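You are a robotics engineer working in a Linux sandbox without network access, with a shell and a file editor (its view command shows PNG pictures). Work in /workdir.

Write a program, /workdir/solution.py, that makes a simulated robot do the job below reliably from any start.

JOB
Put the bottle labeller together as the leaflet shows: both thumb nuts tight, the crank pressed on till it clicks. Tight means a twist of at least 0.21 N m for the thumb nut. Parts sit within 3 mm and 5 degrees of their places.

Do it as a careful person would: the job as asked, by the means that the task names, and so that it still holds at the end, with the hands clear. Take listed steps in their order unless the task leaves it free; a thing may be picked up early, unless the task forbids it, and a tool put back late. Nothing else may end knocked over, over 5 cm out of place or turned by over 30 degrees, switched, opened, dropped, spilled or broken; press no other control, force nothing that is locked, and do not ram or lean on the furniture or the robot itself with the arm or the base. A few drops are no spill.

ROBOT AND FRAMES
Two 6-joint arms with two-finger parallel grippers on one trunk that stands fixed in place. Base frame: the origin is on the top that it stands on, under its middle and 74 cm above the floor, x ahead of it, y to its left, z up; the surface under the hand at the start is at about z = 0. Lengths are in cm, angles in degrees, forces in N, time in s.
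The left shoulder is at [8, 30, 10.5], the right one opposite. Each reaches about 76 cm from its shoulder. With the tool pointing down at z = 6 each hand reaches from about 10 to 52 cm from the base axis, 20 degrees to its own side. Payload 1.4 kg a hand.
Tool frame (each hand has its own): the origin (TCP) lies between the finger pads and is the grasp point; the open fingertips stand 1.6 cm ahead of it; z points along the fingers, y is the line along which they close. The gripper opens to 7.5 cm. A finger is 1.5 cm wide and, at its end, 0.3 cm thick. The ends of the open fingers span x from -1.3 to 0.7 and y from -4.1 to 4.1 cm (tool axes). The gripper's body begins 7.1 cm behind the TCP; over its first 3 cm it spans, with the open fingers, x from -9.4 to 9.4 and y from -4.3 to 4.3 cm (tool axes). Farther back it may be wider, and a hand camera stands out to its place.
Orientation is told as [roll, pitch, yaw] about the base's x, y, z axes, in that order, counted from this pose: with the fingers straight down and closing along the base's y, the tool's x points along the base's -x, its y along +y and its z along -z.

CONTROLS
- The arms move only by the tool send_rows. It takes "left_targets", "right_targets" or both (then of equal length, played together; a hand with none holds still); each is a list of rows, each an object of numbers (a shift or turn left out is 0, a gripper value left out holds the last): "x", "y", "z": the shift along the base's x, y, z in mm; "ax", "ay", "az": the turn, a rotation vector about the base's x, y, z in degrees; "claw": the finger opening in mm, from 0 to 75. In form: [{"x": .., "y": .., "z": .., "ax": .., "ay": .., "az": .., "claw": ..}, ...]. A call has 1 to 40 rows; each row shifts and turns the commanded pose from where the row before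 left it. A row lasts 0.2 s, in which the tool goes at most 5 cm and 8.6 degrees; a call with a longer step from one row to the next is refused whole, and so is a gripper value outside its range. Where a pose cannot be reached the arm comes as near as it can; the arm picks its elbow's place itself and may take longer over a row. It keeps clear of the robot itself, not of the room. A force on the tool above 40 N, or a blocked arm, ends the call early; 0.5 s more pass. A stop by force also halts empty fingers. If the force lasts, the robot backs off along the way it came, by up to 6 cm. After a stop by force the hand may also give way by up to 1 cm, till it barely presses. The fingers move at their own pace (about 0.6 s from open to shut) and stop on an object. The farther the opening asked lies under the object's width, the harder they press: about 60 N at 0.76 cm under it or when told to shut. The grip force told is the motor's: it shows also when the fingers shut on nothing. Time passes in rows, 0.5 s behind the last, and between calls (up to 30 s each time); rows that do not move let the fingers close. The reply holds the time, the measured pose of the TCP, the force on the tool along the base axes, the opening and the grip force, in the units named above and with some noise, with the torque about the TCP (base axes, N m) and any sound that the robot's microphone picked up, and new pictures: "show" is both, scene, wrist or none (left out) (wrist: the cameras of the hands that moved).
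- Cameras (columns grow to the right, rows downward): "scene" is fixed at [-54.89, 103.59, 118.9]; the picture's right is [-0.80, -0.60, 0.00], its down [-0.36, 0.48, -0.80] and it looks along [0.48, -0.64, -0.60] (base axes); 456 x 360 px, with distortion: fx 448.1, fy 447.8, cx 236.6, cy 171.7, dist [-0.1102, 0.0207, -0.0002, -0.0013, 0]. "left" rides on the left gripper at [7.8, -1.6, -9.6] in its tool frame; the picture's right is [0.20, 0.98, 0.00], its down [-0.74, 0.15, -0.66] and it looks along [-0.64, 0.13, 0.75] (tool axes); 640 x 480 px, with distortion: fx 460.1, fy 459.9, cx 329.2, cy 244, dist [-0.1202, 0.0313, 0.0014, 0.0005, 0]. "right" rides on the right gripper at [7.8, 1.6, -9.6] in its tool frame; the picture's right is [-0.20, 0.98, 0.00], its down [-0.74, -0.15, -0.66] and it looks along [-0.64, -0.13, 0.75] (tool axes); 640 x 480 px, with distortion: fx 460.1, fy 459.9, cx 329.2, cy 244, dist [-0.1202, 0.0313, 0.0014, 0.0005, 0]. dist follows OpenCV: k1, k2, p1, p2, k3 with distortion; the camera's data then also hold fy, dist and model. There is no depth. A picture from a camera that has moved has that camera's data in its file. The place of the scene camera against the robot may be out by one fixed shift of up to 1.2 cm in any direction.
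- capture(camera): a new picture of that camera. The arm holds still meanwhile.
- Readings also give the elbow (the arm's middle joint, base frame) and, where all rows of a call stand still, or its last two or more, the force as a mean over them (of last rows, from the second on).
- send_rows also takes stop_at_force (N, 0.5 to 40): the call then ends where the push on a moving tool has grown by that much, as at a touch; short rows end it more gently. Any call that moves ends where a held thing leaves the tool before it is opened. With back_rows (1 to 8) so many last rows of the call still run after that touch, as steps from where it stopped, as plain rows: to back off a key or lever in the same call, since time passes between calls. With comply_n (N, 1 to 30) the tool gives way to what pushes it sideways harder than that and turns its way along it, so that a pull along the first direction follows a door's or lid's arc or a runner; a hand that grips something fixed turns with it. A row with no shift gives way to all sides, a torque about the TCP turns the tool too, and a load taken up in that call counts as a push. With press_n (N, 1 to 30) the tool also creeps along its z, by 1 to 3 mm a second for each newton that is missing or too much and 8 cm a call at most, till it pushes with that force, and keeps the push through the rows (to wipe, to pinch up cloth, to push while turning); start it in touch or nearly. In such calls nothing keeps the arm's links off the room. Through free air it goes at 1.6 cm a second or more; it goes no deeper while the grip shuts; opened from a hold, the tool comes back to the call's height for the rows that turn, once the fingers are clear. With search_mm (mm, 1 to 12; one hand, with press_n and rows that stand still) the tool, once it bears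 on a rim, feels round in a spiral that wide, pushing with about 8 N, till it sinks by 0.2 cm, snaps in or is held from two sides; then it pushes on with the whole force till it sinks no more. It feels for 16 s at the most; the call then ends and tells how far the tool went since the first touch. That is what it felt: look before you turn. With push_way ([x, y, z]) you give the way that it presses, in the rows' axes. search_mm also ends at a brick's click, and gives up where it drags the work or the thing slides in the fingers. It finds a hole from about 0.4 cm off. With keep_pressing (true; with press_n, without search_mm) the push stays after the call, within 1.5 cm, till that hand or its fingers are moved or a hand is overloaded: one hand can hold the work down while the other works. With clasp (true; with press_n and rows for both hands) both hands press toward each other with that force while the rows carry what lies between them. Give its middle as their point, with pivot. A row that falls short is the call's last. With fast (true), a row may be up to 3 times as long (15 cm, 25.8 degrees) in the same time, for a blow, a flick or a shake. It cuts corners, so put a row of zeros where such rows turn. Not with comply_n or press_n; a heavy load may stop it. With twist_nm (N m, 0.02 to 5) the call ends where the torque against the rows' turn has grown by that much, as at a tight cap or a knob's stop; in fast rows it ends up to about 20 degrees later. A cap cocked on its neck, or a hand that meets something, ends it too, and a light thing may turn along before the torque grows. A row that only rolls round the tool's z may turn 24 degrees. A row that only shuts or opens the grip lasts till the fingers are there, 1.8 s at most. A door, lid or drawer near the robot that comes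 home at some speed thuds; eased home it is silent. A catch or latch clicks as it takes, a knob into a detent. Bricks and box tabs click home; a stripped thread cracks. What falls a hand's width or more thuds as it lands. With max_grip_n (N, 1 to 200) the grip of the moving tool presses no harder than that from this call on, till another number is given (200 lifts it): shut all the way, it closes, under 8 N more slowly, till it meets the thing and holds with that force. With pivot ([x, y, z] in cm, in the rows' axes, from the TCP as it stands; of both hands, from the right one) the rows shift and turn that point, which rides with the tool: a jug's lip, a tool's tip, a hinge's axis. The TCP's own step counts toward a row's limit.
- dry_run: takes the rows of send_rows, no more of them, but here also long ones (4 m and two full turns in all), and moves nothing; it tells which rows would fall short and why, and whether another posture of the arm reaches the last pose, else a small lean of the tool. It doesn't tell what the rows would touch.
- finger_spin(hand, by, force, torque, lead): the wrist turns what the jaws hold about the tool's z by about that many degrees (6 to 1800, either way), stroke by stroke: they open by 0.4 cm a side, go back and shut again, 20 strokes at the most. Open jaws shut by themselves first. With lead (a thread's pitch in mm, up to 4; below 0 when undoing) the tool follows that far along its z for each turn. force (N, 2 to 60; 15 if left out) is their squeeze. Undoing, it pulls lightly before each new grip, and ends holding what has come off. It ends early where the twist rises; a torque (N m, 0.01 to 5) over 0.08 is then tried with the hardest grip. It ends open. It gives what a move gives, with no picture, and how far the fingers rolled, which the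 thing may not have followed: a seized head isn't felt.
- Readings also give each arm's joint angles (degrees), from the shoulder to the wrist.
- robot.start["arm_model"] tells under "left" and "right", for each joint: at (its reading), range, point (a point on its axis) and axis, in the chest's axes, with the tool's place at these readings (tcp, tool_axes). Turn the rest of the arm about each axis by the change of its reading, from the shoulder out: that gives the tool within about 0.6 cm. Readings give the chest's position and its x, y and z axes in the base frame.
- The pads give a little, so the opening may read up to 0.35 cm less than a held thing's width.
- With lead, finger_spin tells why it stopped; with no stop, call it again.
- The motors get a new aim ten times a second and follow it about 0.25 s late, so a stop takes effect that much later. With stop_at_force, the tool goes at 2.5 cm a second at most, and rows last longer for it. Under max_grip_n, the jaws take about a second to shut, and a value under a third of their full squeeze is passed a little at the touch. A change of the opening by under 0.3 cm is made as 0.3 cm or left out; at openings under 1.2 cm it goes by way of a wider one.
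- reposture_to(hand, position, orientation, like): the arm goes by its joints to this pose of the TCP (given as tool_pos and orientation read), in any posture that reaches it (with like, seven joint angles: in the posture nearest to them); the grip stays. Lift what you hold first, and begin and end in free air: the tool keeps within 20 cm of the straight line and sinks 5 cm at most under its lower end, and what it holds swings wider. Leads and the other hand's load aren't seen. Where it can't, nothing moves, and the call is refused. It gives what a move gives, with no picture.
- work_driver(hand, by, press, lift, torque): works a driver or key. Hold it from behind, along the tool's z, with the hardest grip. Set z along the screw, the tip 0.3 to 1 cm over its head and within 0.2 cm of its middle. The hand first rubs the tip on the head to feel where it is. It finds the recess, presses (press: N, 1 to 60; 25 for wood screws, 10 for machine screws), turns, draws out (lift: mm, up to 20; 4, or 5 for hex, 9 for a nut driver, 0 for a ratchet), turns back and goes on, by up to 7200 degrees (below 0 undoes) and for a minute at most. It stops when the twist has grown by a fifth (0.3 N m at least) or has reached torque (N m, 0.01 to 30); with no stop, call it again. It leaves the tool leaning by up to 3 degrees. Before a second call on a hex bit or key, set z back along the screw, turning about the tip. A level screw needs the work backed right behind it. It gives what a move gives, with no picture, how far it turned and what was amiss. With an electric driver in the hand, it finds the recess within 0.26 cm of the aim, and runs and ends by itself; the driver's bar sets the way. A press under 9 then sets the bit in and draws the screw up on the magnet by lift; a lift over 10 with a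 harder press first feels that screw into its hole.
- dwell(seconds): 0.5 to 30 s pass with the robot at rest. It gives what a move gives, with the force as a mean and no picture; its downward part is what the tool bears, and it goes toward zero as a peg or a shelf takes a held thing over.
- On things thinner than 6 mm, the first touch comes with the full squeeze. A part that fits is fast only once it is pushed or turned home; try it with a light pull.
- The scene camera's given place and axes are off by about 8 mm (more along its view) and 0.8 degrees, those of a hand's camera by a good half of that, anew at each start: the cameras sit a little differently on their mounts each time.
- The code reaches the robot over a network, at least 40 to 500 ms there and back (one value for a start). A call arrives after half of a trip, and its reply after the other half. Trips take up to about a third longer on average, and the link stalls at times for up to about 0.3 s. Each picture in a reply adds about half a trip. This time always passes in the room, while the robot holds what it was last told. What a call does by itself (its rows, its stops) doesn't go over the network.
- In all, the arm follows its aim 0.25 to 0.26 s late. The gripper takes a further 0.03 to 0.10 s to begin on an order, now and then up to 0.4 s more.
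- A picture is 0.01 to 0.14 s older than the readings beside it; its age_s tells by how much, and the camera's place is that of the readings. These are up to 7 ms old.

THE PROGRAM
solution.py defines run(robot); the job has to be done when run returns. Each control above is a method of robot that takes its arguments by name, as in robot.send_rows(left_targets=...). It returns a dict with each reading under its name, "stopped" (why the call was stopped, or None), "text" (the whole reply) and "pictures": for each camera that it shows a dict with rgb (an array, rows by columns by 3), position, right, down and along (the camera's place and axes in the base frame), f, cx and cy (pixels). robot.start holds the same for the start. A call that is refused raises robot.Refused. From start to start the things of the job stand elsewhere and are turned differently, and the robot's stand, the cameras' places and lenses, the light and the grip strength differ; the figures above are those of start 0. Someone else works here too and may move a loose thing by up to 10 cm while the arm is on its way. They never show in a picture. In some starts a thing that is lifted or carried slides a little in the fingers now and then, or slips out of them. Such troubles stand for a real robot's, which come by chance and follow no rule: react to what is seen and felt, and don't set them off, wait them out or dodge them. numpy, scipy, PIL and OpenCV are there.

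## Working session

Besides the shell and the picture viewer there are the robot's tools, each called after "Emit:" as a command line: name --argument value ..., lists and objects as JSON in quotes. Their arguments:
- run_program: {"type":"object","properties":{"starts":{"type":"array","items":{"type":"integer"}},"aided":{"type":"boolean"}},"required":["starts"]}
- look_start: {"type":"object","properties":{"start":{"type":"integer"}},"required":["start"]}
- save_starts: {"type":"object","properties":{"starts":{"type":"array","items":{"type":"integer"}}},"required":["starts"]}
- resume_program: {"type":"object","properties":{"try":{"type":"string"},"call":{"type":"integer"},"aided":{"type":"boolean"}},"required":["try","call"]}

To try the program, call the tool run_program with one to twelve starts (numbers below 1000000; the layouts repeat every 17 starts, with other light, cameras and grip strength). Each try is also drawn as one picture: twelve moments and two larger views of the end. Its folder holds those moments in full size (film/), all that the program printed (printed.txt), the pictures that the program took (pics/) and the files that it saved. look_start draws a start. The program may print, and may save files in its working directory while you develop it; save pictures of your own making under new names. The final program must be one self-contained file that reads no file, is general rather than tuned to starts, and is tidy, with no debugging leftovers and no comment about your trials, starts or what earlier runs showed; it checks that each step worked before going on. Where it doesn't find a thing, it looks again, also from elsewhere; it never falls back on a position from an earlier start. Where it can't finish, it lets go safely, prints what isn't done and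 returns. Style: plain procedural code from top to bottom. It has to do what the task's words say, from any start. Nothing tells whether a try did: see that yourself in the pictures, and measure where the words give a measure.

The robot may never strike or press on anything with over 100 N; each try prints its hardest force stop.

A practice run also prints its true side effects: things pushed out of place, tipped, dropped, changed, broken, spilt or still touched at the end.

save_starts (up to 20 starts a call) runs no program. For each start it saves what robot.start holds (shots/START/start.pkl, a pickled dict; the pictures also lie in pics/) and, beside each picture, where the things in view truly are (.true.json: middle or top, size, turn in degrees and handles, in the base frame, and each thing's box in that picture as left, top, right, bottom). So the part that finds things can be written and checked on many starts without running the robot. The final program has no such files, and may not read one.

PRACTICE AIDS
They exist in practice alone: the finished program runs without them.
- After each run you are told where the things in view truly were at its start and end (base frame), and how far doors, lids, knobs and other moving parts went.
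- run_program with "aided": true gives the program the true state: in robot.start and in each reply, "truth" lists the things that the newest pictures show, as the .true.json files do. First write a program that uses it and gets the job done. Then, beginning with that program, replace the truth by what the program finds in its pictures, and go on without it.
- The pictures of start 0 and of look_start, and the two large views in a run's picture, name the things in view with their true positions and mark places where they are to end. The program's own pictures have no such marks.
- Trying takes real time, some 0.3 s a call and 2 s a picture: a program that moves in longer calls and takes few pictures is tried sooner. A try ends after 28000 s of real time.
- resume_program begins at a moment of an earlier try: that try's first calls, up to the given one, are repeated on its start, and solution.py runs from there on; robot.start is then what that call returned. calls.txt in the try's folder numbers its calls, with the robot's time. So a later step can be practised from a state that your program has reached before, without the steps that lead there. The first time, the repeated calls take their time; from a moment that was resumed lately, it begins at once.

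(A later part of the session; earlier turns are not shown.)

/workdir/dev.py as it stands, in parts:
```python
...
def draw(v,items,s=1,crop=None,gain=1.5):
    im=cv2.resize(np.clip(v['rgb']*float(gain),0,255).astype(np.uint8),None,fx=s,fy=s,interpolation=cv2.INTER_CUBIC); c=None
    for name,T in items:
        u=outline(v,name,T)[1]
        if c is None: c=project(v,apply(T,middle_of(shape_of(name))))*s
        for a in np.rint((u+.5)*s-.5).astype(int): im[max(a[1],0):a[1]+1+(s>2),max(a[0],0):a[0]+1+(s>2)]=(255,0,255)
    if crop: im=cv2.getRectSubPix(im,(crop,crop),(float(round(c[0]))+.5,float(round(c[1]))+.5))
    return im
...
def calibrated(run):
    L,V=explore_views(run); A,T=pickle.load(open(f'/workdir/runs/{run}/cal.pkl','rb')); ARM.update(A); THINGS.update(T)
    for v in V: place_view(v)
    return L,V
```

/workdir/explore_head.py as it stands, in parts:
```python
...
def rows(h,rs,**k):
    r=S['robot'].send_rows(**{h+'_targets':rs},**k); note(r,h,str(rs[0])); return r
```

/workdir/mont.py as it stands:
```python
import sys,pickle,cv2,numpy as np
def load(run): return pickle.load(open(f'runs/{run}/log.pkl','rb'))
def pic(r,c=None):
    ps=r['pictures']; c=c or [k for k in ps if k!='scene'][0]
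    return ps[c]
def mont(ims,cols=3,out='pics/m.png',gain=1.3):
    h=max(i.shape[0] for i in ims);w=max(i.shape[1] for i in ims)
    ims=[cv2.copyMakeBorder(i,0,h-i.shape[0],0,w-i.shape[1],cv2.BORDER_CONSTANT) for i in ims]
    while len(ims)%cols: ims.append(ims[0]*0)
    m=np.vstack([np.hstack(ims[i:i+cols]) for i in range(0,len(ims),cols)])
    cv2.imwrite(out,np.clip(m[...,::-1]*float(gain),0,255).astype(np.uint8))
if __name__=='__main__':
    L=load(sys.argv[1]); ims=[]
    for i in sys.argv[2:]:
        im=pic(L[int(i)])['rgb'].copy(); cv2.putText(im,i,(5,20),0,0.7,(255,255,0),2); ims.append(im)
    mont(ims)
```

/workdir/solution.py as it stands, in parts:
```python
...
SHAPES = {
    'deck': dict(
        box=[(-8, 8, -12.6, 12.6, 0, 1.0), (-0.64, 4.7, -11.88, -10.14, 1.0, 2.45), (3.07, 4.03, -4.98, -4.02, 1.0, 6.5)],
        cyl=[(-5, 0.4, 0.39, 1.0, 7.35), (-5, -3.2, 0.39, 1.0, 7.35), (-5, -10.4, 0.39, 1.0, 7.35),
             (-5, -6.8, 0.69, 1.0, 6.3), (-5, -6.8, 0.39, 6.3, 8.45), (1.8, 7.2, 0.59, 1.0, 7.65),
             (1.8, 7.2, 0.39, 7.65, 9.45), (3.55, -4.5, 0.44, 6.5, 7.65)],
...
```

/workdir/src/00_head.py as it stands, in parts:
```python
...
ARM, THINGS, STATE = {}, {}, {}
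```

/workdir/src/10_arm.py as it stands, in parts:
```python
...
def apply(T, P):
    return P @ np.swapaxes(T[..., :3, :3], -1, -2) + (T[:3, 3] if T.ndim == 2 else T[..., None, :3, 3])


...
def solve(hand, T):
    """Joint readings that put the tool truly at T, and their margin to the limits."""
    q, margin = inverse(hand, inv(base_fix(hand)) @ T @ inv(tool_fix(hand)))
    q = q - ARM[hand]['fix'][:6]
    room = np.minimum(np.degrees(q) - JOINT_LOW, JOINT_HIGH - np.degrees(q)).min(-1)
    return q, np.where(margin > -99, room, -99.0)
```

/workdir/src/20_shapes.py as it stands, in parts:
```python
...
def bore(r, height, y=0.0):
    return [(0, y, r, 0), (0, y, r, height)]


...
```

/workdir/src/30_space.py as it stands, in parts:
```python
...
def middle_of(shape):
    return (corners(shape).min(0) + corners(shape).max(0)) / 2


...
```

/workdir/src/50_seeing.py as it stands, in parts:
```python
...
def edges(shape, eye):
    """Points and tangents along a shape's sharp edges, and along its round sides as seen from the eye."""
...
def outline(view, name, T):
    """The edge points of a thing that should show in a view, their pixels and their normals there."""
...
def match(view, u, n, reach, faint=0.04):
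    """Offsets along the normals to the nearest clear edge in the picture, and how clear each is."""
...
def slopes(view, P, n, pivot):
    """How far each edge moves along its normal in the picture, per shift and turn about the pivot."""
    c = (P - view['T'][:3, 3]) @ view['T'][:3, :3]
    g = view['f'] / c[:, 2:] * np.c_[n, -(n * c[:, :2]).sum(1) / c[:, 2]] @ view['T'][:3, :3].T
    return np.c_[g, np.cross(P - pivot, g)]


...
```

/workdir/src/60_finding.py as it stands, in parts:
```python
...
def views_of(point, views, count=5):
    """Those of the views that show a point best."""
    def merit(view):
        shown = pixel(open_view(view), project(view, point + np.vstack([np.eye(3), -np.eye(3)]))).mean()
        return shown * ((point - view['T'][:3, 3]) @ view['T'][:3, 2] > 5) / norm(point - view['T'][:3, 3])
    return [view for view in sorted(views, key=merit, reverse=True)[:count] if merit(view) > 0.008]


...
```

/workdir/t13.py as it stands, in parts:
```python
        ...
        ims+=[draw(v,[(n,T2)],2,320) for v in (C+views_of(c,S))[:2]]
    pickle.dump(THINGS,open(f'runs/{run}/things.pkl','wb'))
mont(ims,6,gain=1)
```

View /workdir/pics/m.png

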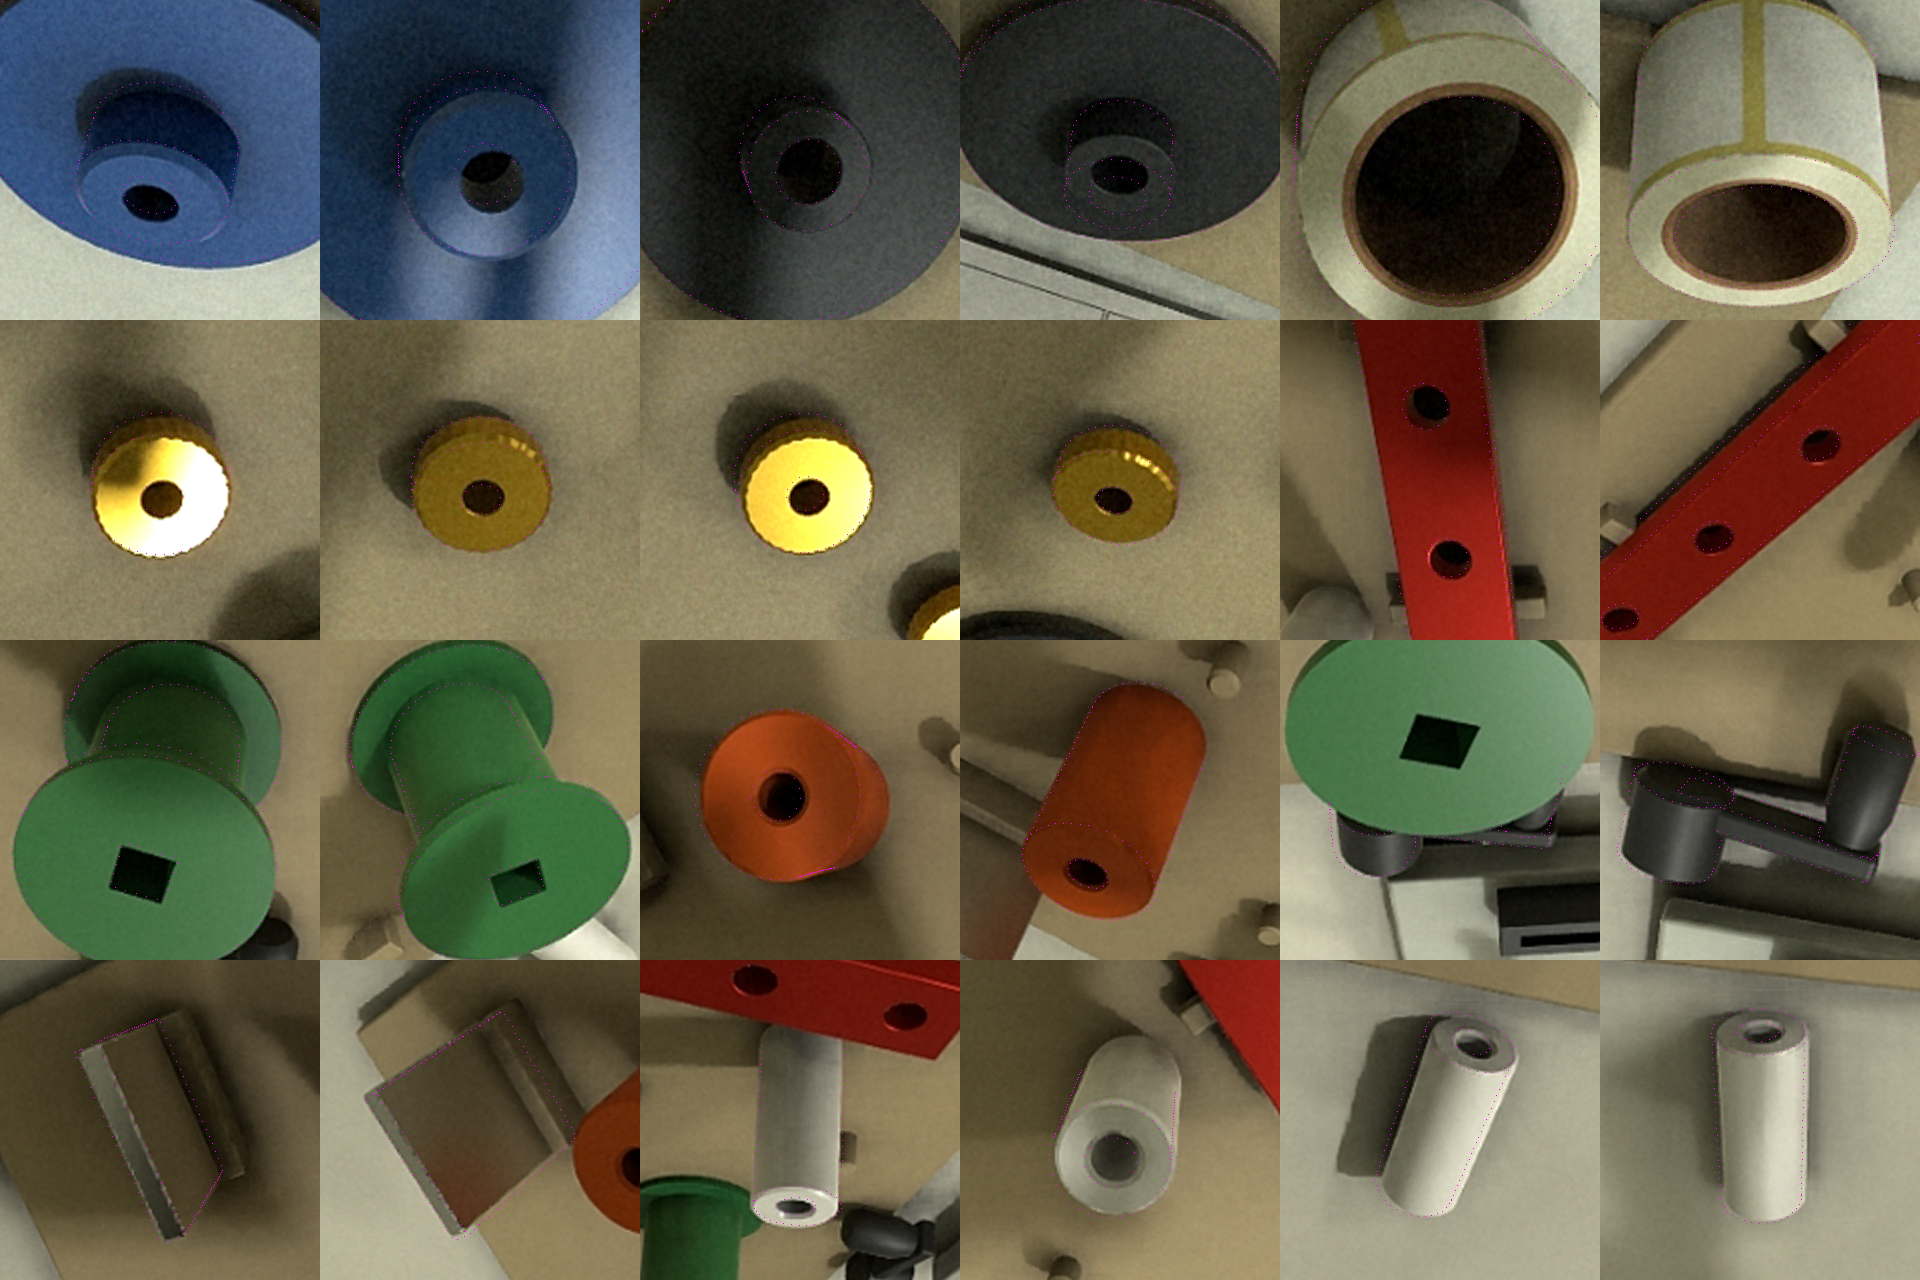

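```bash
cd /workdir; cat > sba.py <<'E'
from dev import *
def shape_ba(name,make,p,items,reaches=(8,6,4,3,3,2,2),fixed=(),sig=.3,spread=[1,1,1,.3,.3,.3]):
    """items: list of dict(name,T,views,things,arm)"""
    keys=[k for k in p if k not in fixed]; p={k:x+1e-3*np.random.rand()*(k not in fixed) for k,x in p.items()}; p0=dict(p); extra={k:x for k,x in SHAPES[name].items() if k in('colour','ups','step')}
    for re in reaches:
        SHAPES[name]=dict(make(type('o',(),p)),**extra); A=np.eye(len(keys))/sig**2; b=np.array([(p0[k]-p[k])/sig**2 for k in keys]); sc=[]
        var={k:[dict(make(type('o',(),{**p,k:p[k]+e})),**extra) for e in(1e-5,-1e-5)] for k in keys}
        for it in items:
            THINGS.clear(); THINGS.update(it['things']); ARM.update(it['arm']); V=it['views']; n=it['name']
            T,s,c,_=fit(n,it['T'],V,(re,re),spread); it['T']=T; sc.append(s); rows=[];ds=[];ws=[]; piv=apply(T,middle_of(SHAPES[name]))
            for i,v in enumerate(V):
                P,u,nn=outline(v,n,T)
                if len(P)<5: continue
                eye=apply(inv(T),v['T'][:3,3]); Q=edges(SHAPES[name],eye)[:,:3]; W=apply(T,Q); idx=np.array([np.argmin(((W-x)**2).sum(1)) for x in P])
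                off=np.zeros(2)
                for k in range(2):
                    d,w=match(v,u+off,nn,re); ww=w/(1+(d/(.5*re))**2)**2; off+=np.linalg.solve(nn.T@(nn*ww[:,None])+np.eye(2),nn.T@(ww*d))
                d,w=match(v,u+off,nn,re); Jp=slopes(v,P,nn,piv); Js=[]
                for k in keys:
                    for e,sh in zip((1e-5,-1e-5),var[k]):
                        Q2=edges(sh,eye)[:,:3]
                        if Q2.shape==Q.shape: break
                    Js.append((Jp[:,:3]*((Q2-Q)[idx]@T[:3,:3].T/e)).sum(1) if Q2.shape==Q.shape else 0*d)
                row=np.zeros((len(P),len(keys)+6+2*len(V))); row[:,:len(keys)]=np.array(Js).T; row[:,len(keys):len(keys)+6]=Jp; row[:,len(keys)+6+2*i:len(keys)+8+2*i]=nn
                rows.append(row); ds.append(d+nn@off); ws.append(w/(1+(d/(.35*re))**2)**2/2)
            if not rows: continue
            J=np.vstack(rows); d=np.concatenate(ds); w=np.concatenate(ws); K=len(keys); H=J.T@(J*w[:,None]); g=J.T@(w*d)
            Hp=inv(H[K:,K:]+np.diag(np.r_[spread,[1.5]*(2*len(V))]**-2.)); A+=H[:K,:K]-H[:K,K:]@Hp@H[K:,:K]; b+=g[:K]-H[:K,K:]@Hp@g[K:]
        x=np.linalg.solve(A,b); p={**p,**{k:p[k]+x[i] for i,k in enumerate(keys)}}
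    SHAPES[name]=dict(make(type('o',(),p)),**extra)
    print(name,'score',np.round(np.mean(sc),2),'last step',np.abs(x).max().round(3),{k:round(float(x),2) for k,x in p.items()},'z',np.array([it['T'][2,3] for it in items][:8]))
    return p
def gather(runs):
    D=[]
    for run in runs:
        L,V=calibrated(run); THINGS.update(pickle.load(open(f'runs/{run}/things.pkl','rb')))
        D.append(([v for v in V if v['tag'] not in('gripper',)],dict(THINGS),{h:dict(a) for h,a in ARM.items()}))
    return D
def items_of(D,name,count=7,hand=None):
    out=[]
    for V,things,arm in D:
        ARM.update(arm)
        for n,T in things.items():
            if n.rstrip(' 12')==name:
                c=apply(T,middle_of(SHAPES[name])); out.append(dict(name=n,T=T,things=things,arm=arm,views=views_of(c,[v for v in V if v['hand']==(hand or ('left' if c[1]>-10 else 'right'))],count)))
    return out
E
cat > t14.py <<'E'
from sba import *
D=gather(('008_start14','008_start16','008_start9')); ims=[]
def go(name,make,p,**k):
    its=items_of(D,name); shape_ba(name,make,p,its,**k); it=its[-1]; THINGS.clear(); THINGS.update(it['things']); ARM.update(it['arm'])
    for v in it['views'][1:3]: ims.append(draw(v,[(it['name'],it['T'])],3 if name in('crank','thumb nut','guide roller') else 2,320,2))
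hub=lambda g:dict(cyl=[(0,0,g.R,0,g.t),(0,0,g.r,g.t,g.h)],ring=bore(g.b,g.h))
go('reel plate',hub,dict(R=5,t=.4,r=1.8,h=2.2,b=.65))
go('reel cover',hub,dict(R=4,t=.6,r=1.2,h=2.0,b=.65),reaches=(12,10,8,6,4,3,3,2,2))
go('label reel',lambda g:dict(cyl=[(0,0,g.R,0,g.h)],ring=bore(g.a,g.h)+bore(g.b,g.h)),dict(R=2.9,h=4.5,a=1.9,b=2.1))
go('thumb nut',lambda g:dict(cyl=[(0,0,g.r,0,g.t),(0,0,g.R,g.t,g.h)],ring=bore(g.b,g.h)),dict(r=1,t=.5,R=1.5,h=1.4,b=.42),fixed=('h',))
for n,R in(('guide roller',1.1),('press roller',1.6)): go(n,lambda g:dict(cyl=[(0,0,g.R,0,g.h)],ring=bore(g.a,g.h)),dict(R=R,h=5,a=.55))
go('bridge bar',lambda g:dict(box=[(-g.w,g.w,-g.l,g.l,0,g.h)],ring=[r for y in(-g.y2,-g.y1,g.y1,g.y2) for r in bore(g.b,g.h,y)]),dict(w=1.3,l=6.8,h=.8,y1=1.8,y2=5.4,b=.5))
go('peel plate',lambda g:dict(box=[(-g.w,g.w,-g.t,g.t,0,g.h)]),dict(w=2,t=.25,h=5.6),fixed=('h',))
go('winding spool',lambda g:dict(cyl=[(0,0,g.R,0,g.t),(0,0,g.r,g.t,g.h-g.t),(0,0,g.R,g.h-g.t,g.h)],slot=[(-g.a,g.a,-g.a,g.a,z) for z in(0,g.h)]),dict(R=2.6,t=.35,r=1.6,h=5.4,a=.55))
go('crank',lambda g:dict(cyl=[(0,0,g.R,0,g.h),(g.x,0,g.r,g.a1,g.top)],box=[(.8,g.l,-g.w,g.w,g.a0,g.a1)],ring=[(0,0,g.b,0)]),dict(R=1.2,h=1.9,x=4.1,r=.75,top=4.5,l=4.8,w=.6,a0=1.3,a1=1.8,b=.48),reaches=(8,8,6,6,4,3,3,2,2))
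mont(ims,5,gain=1)
E
python3 t14.py | grep -v mount
```

```text
reel plate score 0.7 last step 0.012 {'R': 5.02, 't': 0.04, 'r': 1.85, 'h': 1.8, 'b': 0.63} z [1.01 1.02 0.98]
reel cover score 0.71 last step 0.004 {'R': 3.98, 't': 0.29, 'r': 1.29, 'h': 1.5, 'b': 0.64} z [1.42 1.31 1.39]
label reel score 0.68 last step 0.004 {'R': 2.9, 'h': 4.43, 'a': 1.9, 'b': 2.13} z [1.01 0.98 0.9 ]
thumb nut score 0.64 last step 0.004 {'r': 0.81, 't': 0.58, 'R': 1.46, 'h': 1.4, 'b': 0.41} z [-0.3   0.73  0.31  0.39  0.56  0.68]
guide roller score 0.7 last step 0.005 {'R': 1.12, 'h': 4.86, 'a': 0.43} z [1.03 1.05 0.72 0.67 0.6  1.01]
press roller score 0.84 last step 0.001 {'R': 1.59, 'h': 4.82, 'a': 0.43} z [0.94 0.84 0.89]
bridge bar score 0.71 last step 0.002 {'w': 1.29, 'l': 6.79, 'h': 0.75, 'y1': 1.81, 'y2': 5.42, 'b': 0.45} z [1.54 1.32 1.43]
peel plate score 0.63 last step 0.001 {'w': 1.98, 't': 0.25, 'h': 5.6} z [0.92 0.74 0.8 ]
winding spool score 0.7 last step 0.01 {'R': 2.59, 't': 0.28, 'r': 1.75, 'h': 5.39, 'a': 0.54} z [0.77 0.73 0.7 ]
crank score 0.62 last step 0.006 {'R': 1.18, 'h': 1.92, 'x': 4.02, 'r': 0.76, 'top': 4.42, 'l': 4.76, 'w': 0.64, 'a0': 1.22, 'a1': 1.81, 'b': 0.48} z [1.86 1.77 0.98]
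```

View /workdir/pics/m.png

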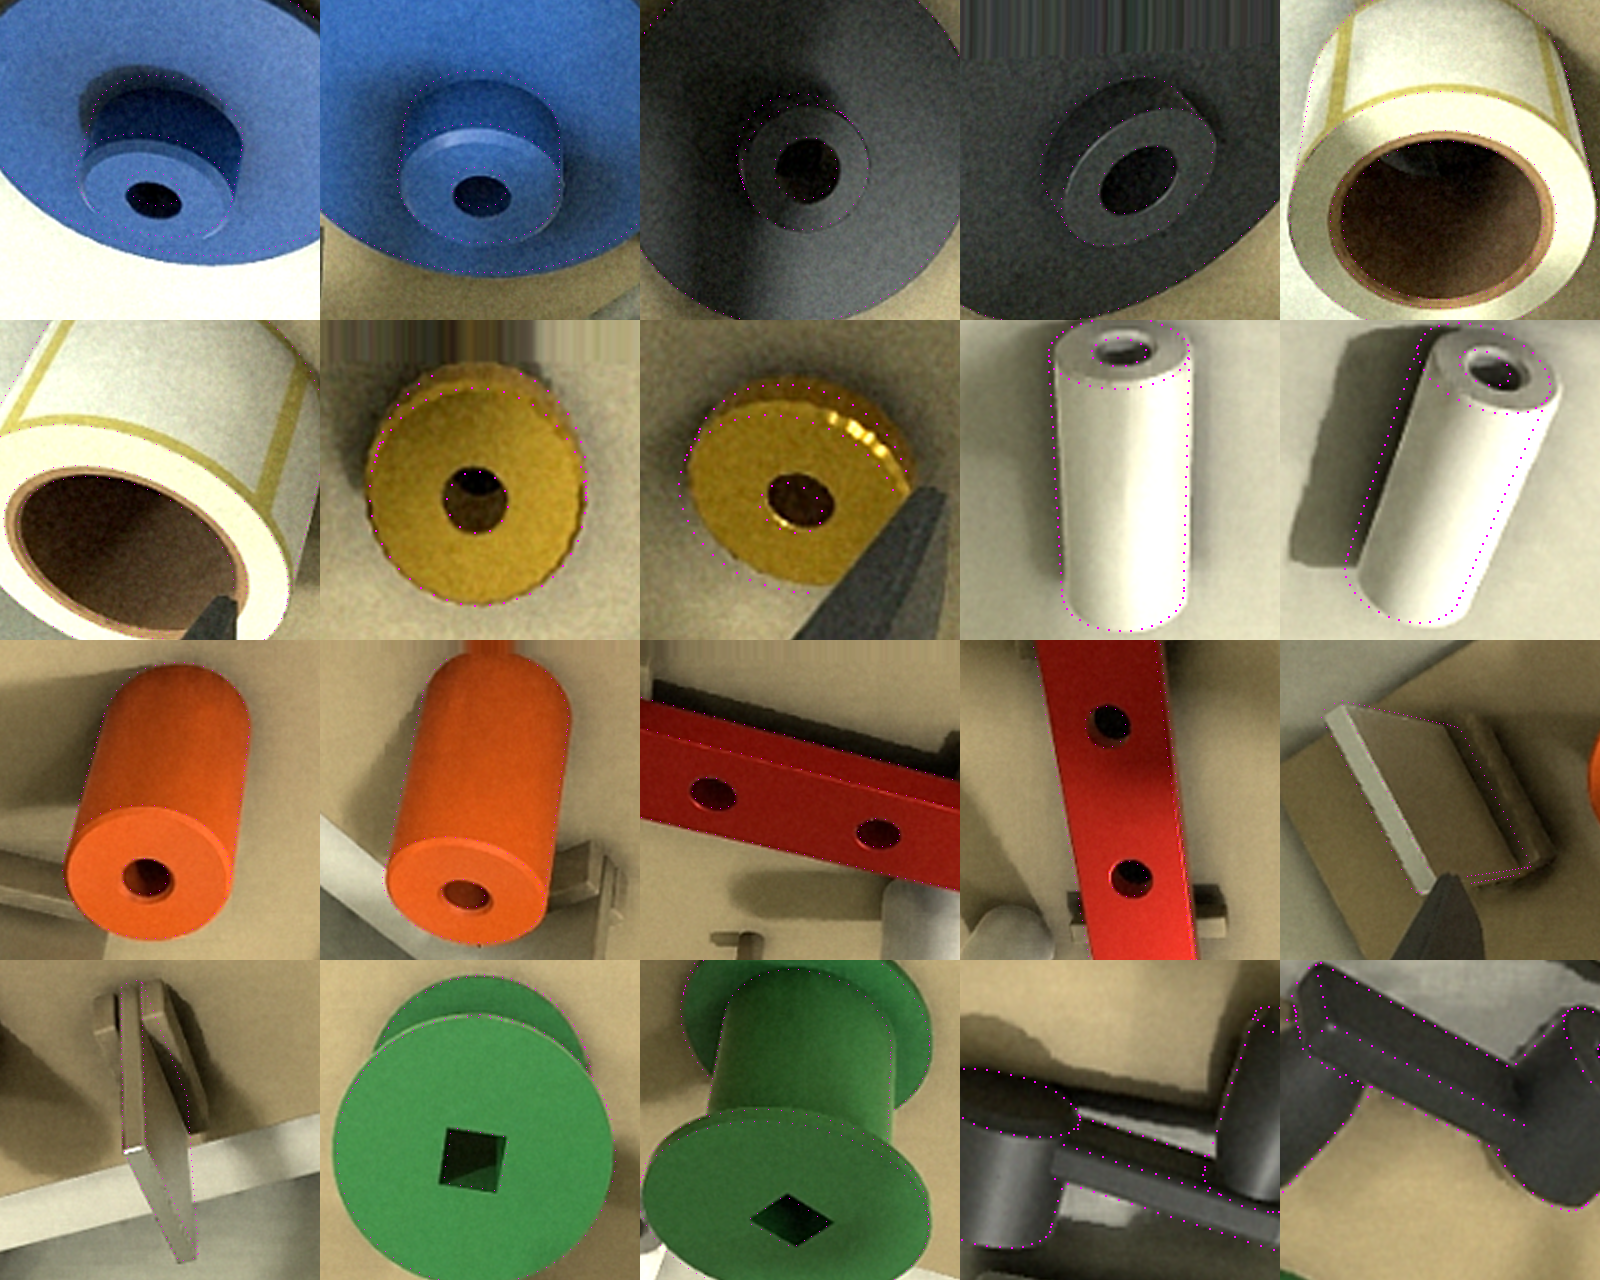

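```bash
cd /workdir && ls && wc -l src/*.py && cat src/00_head.py src/10_arm.py src/20_shapes.py
```

```text
ba.pkl
dev.py
explore2.py
explore_head.py
fake.py
kin.py
layouts.py
mont.py
pics
plan_views.py
runs
sba.py
shots
show_truth.py
solution.py
src
start0
t1.py
t10.py
t11.py
t12.py
t13.py
t14.py
t2.py
t3.py
t4.py
t5.py
t6.py
t7.py
t8.py
t9.py
views.txt
vis0.py
vis1.py
   19 src/00_head.py
  145 src/10_arm.py
   50 src/20_shapes.py
   99 src/30_space.py
  106 src/40_moves.py
  232 src/50_seeing.py
  241 src/60_finding.py
  892 total
"""Puts the bottle labeller together, in the order of its leaflet.

Lengths are in cm and angles in radians. Things are found by fitting the edges of their shapes to the
pictures of the hand cameras; the same pictures calibrate the arms against the deck and the boards.
"""
import cv2
import numpy as np
from numpy.linalg import inv, norm
from scipy.optimize import least_squares
from scipy.spatial import ConvexHull
from scipy.spatial.transform import Rotation

DOWN = np.diag([-1.0, 1.0, -1.0])
UP = np.array([0.0, 0.0, 1.0])
MIDDLE = np.array([32.0, 0.0, 0.0])
JOINT_LOW = np.array([-140, -80, 32, -88, -84, -118])
JOINT_HIGH = np.array([140, 112, 165, 88, 84, 118])
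PARKED = {'right': np.radians([-22, -18, 88, 78, 0, 0]), 'left': np.radians([35, -18, 88, 78, 0, 0])}
ARM, THINGS, STATE = {}, {}, {}
# ---------------------------------------------------------------- arms

def turn(v):
    return cv2.Rodrigues(np.asarray(v, float))[0]


def turn_of(R):
    return Rotation.from_matrix(R).as_rotvec()


def about(axis, a):
    """Rotations about a coordinate axis, for one angle or an array of angles."""
    a = np.asarray(a, float)
    R = np.zeros(a.shape + (3, 3))
    i, j = (axis + 1) % 3, (axis + 2) % 3
    R[..., axis, axis] = 1
    R[..., i, i] = R[..., j, j] = np.cos(a)
    R[..., j, i] = np.sin(a)
    R[..., i, j] = -np.sin(a)
    return R


def frame(R=np.eye(3), t=(0, 0, 0)):
    R, t = np.asarray(R, float), np.asarray(t, float)
    T = np.zeros(np.broadcast_shapes(R.shape[:-2], t.shape[:-1]) + (4, 4))
    T[..., :3, :3], T[..., :3, 3], T[..., 3, 3] = R, t, 1
    return T


def shift(x=0.0, y=0.0, z=0.0):
    return frame(t=(x, y, z))


def apply(T, P):
    return P @ np.swapaxes(T[..., :3, :3], -1, -2) + (T[:3, 3] if T.ndim == 2 else T[..., None, :3, 3])


def nudged(T, x, pivot):
    """The frame T shifted by x[:3] and turned by x[3:] about the pivot."""
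    R = turn(x[3:])
    return frame(R, pivot + x[:3] - R @ pivot) @ T


def unit(v):
    return v / (norm(v, axis=-1, keepdims=True) + 1e-12)


def set_up_arm(hand, start):
    model = start['arm_model'][hand]
    at = np.radians(model['at'])
    point = np.array(model['point']) + start['chest position']
    tcp = np.array(model['tcp']) + start['chest position']
    axes = np.array(model['tool_axes'])
    upper, fore = point[3] - point[1], point[4] - point[3]
    wrist = point[6] + axes[2] * ((point[5] - point[6]) @ axes[2])
    ARM[hand] = dict(
        base=np.r_[point[0, :2], point[1, 2]], out=norm((point[1] - point[0])[:2]),
        upper=norm(upper), fore=norm(fore), drop=norm(wrist - point[4]),
        tool=axes @ (tcp - wrist), bend=at[1] + at[3] - np.arccos(fore[2] / norm(fore)),
        fix=np.zeros(18), load=None)
    told = inv(read_pose(hand)) @ camera_pose(start['pictures'][hand])
    ARM[hand].update(aim=joints(hand), told=told, mount=told)


def forward(hand, q):
    """The tool's frame, and points and axes of the joints, for joint angles as they are read."""
    a = ARM[hand]
    q = np.asarray(q, float)
    spin = about(2, q[..., 0])
    out, side, up = spin[..., 0], spin[..., 1], spin[..., 2]

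    def link(length, angle):
        return length * (np.sin(angle)[..., None] * out + np.cos(angle)[..., None] * up)

    shoulder = a['base'] + a['out'] * out
    elbow = shoulder + link(a['upper'], q[..., 1])
    knuckle = elbow + link(a['fore'], q[..., 1] + q[..., 2] - a['bend'])
    pitch = q[..., 1] + q[..., 2] + q[..., 3]
    wrist = knuckle + link(a['drop'], pitch)
    R4 = spin @ about(1, pitch)
    R = R4 @ about(0, q[..., 4]) @ about(2, q[..., 5])
    points = np.stack([a['base'] + 0 * out, shoulder, elbow, knuckle, wrist, wrist], -2)
    axes = np.stack([up, side, side, side, R4[..., 0], R[..., 2]], -2)
    return frame(R, wrist + R @ a['tool']), points, axes


def inverse(hand, T):
    """Joint angles for a tool frame (or an array of them), and their margin to the limits in degrees."""
    a = ARM[hand]
    R = T[..., :3, :3]
    w = T[..., :3, 3] - R @ a['tool'] - a['base']
    q1 = np.arctan2(w[..., 1], w[..., 0])
    L = about(2, -q1) @ R
    q5 = -np.arcsin(np.clip(L[..., 1, 2], -1, 1))
    q6 = np.arctan2(L[..., 1, 0], L[..., 1, 1])
    pitch = np.arctan2(L[..., 0, 2], L[..., 2, 2]) % (2 * np.pi)
    r = np.hypot(w[..., 0], w[..., 1]) - a['out'] - a['drop'] * np.sin(pitch)
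    z = w[..., 2] - a['drop'] * np.cos(pitch)
    c = (r * r + z * z - a['upper'] ** 2 - a['fore'] ** 2) / (2 * a['upper'] * a['fore'])
    e = np.arccos(np.clip(c, -1, 1))
    q2 = np.arctan2(r, z) - np.arctan2(a['fore'] * np.sin(e), a['upper'] + a['fore'] * np.cos(e))
    q = np.stack([q1, q2, e + a['bend'], pitch - q2 - e - a['bend'], q5, q6], -1)
    margin = np.minimum(np.degrees(q) - JOINT_LOW, JOINT_HIGH - np.degrees(q)).min(-1)
    return q, np.where(np.abs(c) < 1, margin, -99.0)


def camera_pose(picture):
    axes = np.array([picture['right'], picture['down'], picture['along']]).T
    return frame(Rotation.from_matrix(axes).as_matrix(), picture['position'])


def read_pose(hand):
    reply = STATE['reply']
    R = Rotation.from_euler('xyz', reply[hand + '_orientation'], degrees=True).as_matrix()
    return frame(R @ DOWN, reply[hand + '_tool_pos'])


def joints(hand):
    return inverse(hand, read_pose(hand))[0]


def opening(hand):
    return STATE['reply'][hand + '_gripper_width']


def base_fix(hand):
    return nudged(np.eye(4), ARM[hand]['fix'][6:12], MIDDLE)


def tool_fix(hand):
    return nudged(np.eye(4), ARM[hand]['fix'][12:], np.zeros(3))


def true_pose(hand, q=None):
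    """Where the tool truly is, by the calibration, when the joints read q."""
    q = joints(hand) if q is None else q
    return base_fix(hand) @ forward(hand, q + ARM[hand]['fix'][:6])[0] @ tool_fix(hand)


def solve(hand, T):
    """Joint readings that put the tool truly at T, and their margin to the limits."""
    q, margin = inverse(hand, inv(base_fix(hand)) @ T @ inv(tool_fix(hand)))
    q = q - ARM[hand]['fix'][:6]
    room = np.minimum(np.degrees(q) - JOINT_LOW, JOINT_HIGH - np.degrees(q)).min(-1)
    return q, np.where(margin > -99, room, -99.0)


# ---------------------------------------------------------------- shapes
# A shape is made of upright cylinders (x, y, r, z0, z1) and boxes (x0, x1, y0, y1, z0, z1).
# Rings (x, y, r, z) and slots (x0, x1, y0, y1, z) are the rims of its holes.
# Its colour is two tints and their tolerance, and the range of its brightness, all against the table's white.
# Its ups are those of its own directions that may point upward where it lies.

def bore(r, height, y=0.0):
    return [(0, y, r, 0), (0, y, r, height)]


def leaning(*angles):
    return [(np.sin(a), 0, np.cos(a)) for a in np.radians(angles)]


BLACK, WHITE = (-0.03, -0.1, 0.16, -9, -0.55), (0.01, 0.02, 0.13, -0.8, 9)
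BOARD = (-12.8, 12.8, -12.8, 12.8, 0, 0.8)
SHAPES = {
    'deck': dict(
        box=[(-8, 8, -12.6, 12.6, 0, 1.0), (-0.64, 4.7, -11.88, -10.14, 1.0, 2.45), (3.07, 4.03, -4.98, -4.02, 1.0, 6.5)],
        cyl=[(-5, 0.4, 0.39, 1.0, 7.35), (-5, -3.2, 0.39, 1.0, 7.35), (-5, -10.4, 0.39, 1.0, 7.35),
             (-5, -6.8, 0.69, 1.0, 6.3), (-5, -6.8, 0.39, 6.3, 8.45), (1.8, 7.2, 0.59, 1.0, 7.65),
             (1.8, 7.2, 0.39, 7.65, 9.45), (3.55, -4.5, 0.44, 6.5, 7.65)],
        slot=[(-0.04, 4.1, -11.32, -10.7, 2.45)], step=0.3),
    'left board': dict(box=[BOARD], step=0.4),
    'right board': dict(box=[BOARD], step=0.4),
    'leaflet': dict(box=[(0, 32.4, -21, 21, -0.4, 0)], step=0.6),
    'reel plate': dict(cyl=[(0, 0, 5, 0, 0.4), (0, 0, 1.8, 0.4, 2.2)], ring=bore(0.65, 2.2),
                       colour=(-0.47, -0.88, 0.25, -9, 9), ups=leaning(0, 12, 155, 180)),
    'label reel': dict(cyl=[(0, 0, 2.9, 0, 4.5)], ring=bore(1.9, 4.5) + bore(2.1, 4.5),
                       colour=(0.06, 0.2, 0.14, -1, 9), ups=leaning(0, 14, 90)),
    'reel cover': dict(cyl=[(0, 0, 4, 0, 0.4), (0, 0, 1.2, 0.4, 2.2)], ring=bore(0.65, 2.2),
                       colour=BLACK, ups=leaning(0, 14, 150, 180)),
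    'thumb nut': dict(cyl=[(0, 0, 1.0, 0, 0.5), (0, 0, 1.5, 0.5, 1.4)], ring=bore(0.42, 1.4),
                      colour=(0.31, 1.3, 0.25, -9, 9), ups=leaning(0, 22, 45, 90, 160, 180)),
    'guide roller': dict(cyl=[(0, 0, 1.1, 0, 5)], ring=bore(0.48, 5), colour=WHITE, ups=leaning(0, 20, 45, 65, 90)),
    'press roller': dict(cyl=[(0, 0, 1.6, 0, 5)], ring=bore(0.48, 5),
                         colour=(1.0, 1.25, 0.22, -9, 9), ups=leaning(0, 20, 45, 65, 90)),
    'bridge bar': dict(box=[(-1.3, 1.3, -6.8, 6.8, 0, 0.8)],
                       ring=[r for y in (-5.4, -1.8, 1.8, 5.4) for r in bore(0.5, 0.8, y)],
                       colour=(1.5, 0.88, 0.25, -9, 9), ups=[(0, 0, 1), (1, 0, 0), (0, 0.15, 1), (0, 0.4, 1)]),
    'peel plate': dict(box=[(-2, 2, -0.25, 0.25, 0, 5.6)], ups=[(0, 0, 1), (0, 1, 0)]),
    'winding spool': dict(cyl=[(0, 0, 2.6, 0, 0.4), (0, 0, 1.6, 0.4, 5), (0, 0, 2.6, 5, 5.4)],
                          slot=[(-0.55, 0.55, -0.55, 0.55, z) for z in (0, 5.4)],
                          colour=(-0.68, 0.15, 0.2, -9, 9), ups=leaning(0, 14, 90)),
    'crank': dict(cyl=[(0, 0, 1.2, 0, 2), (4.1, 0, 0.75, 2, 4.5)], box=[(0, 4.8, -0.6, 0.6, 1.4, 2)],
                  ring=[(0, 0, 0.48, 0)], colour=BLACK,
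                  ups=[(0.1, 1, 0), (0.1, -1, 0), (-0.35, 0, 1), (0.6, 0, -1)]),
}
```

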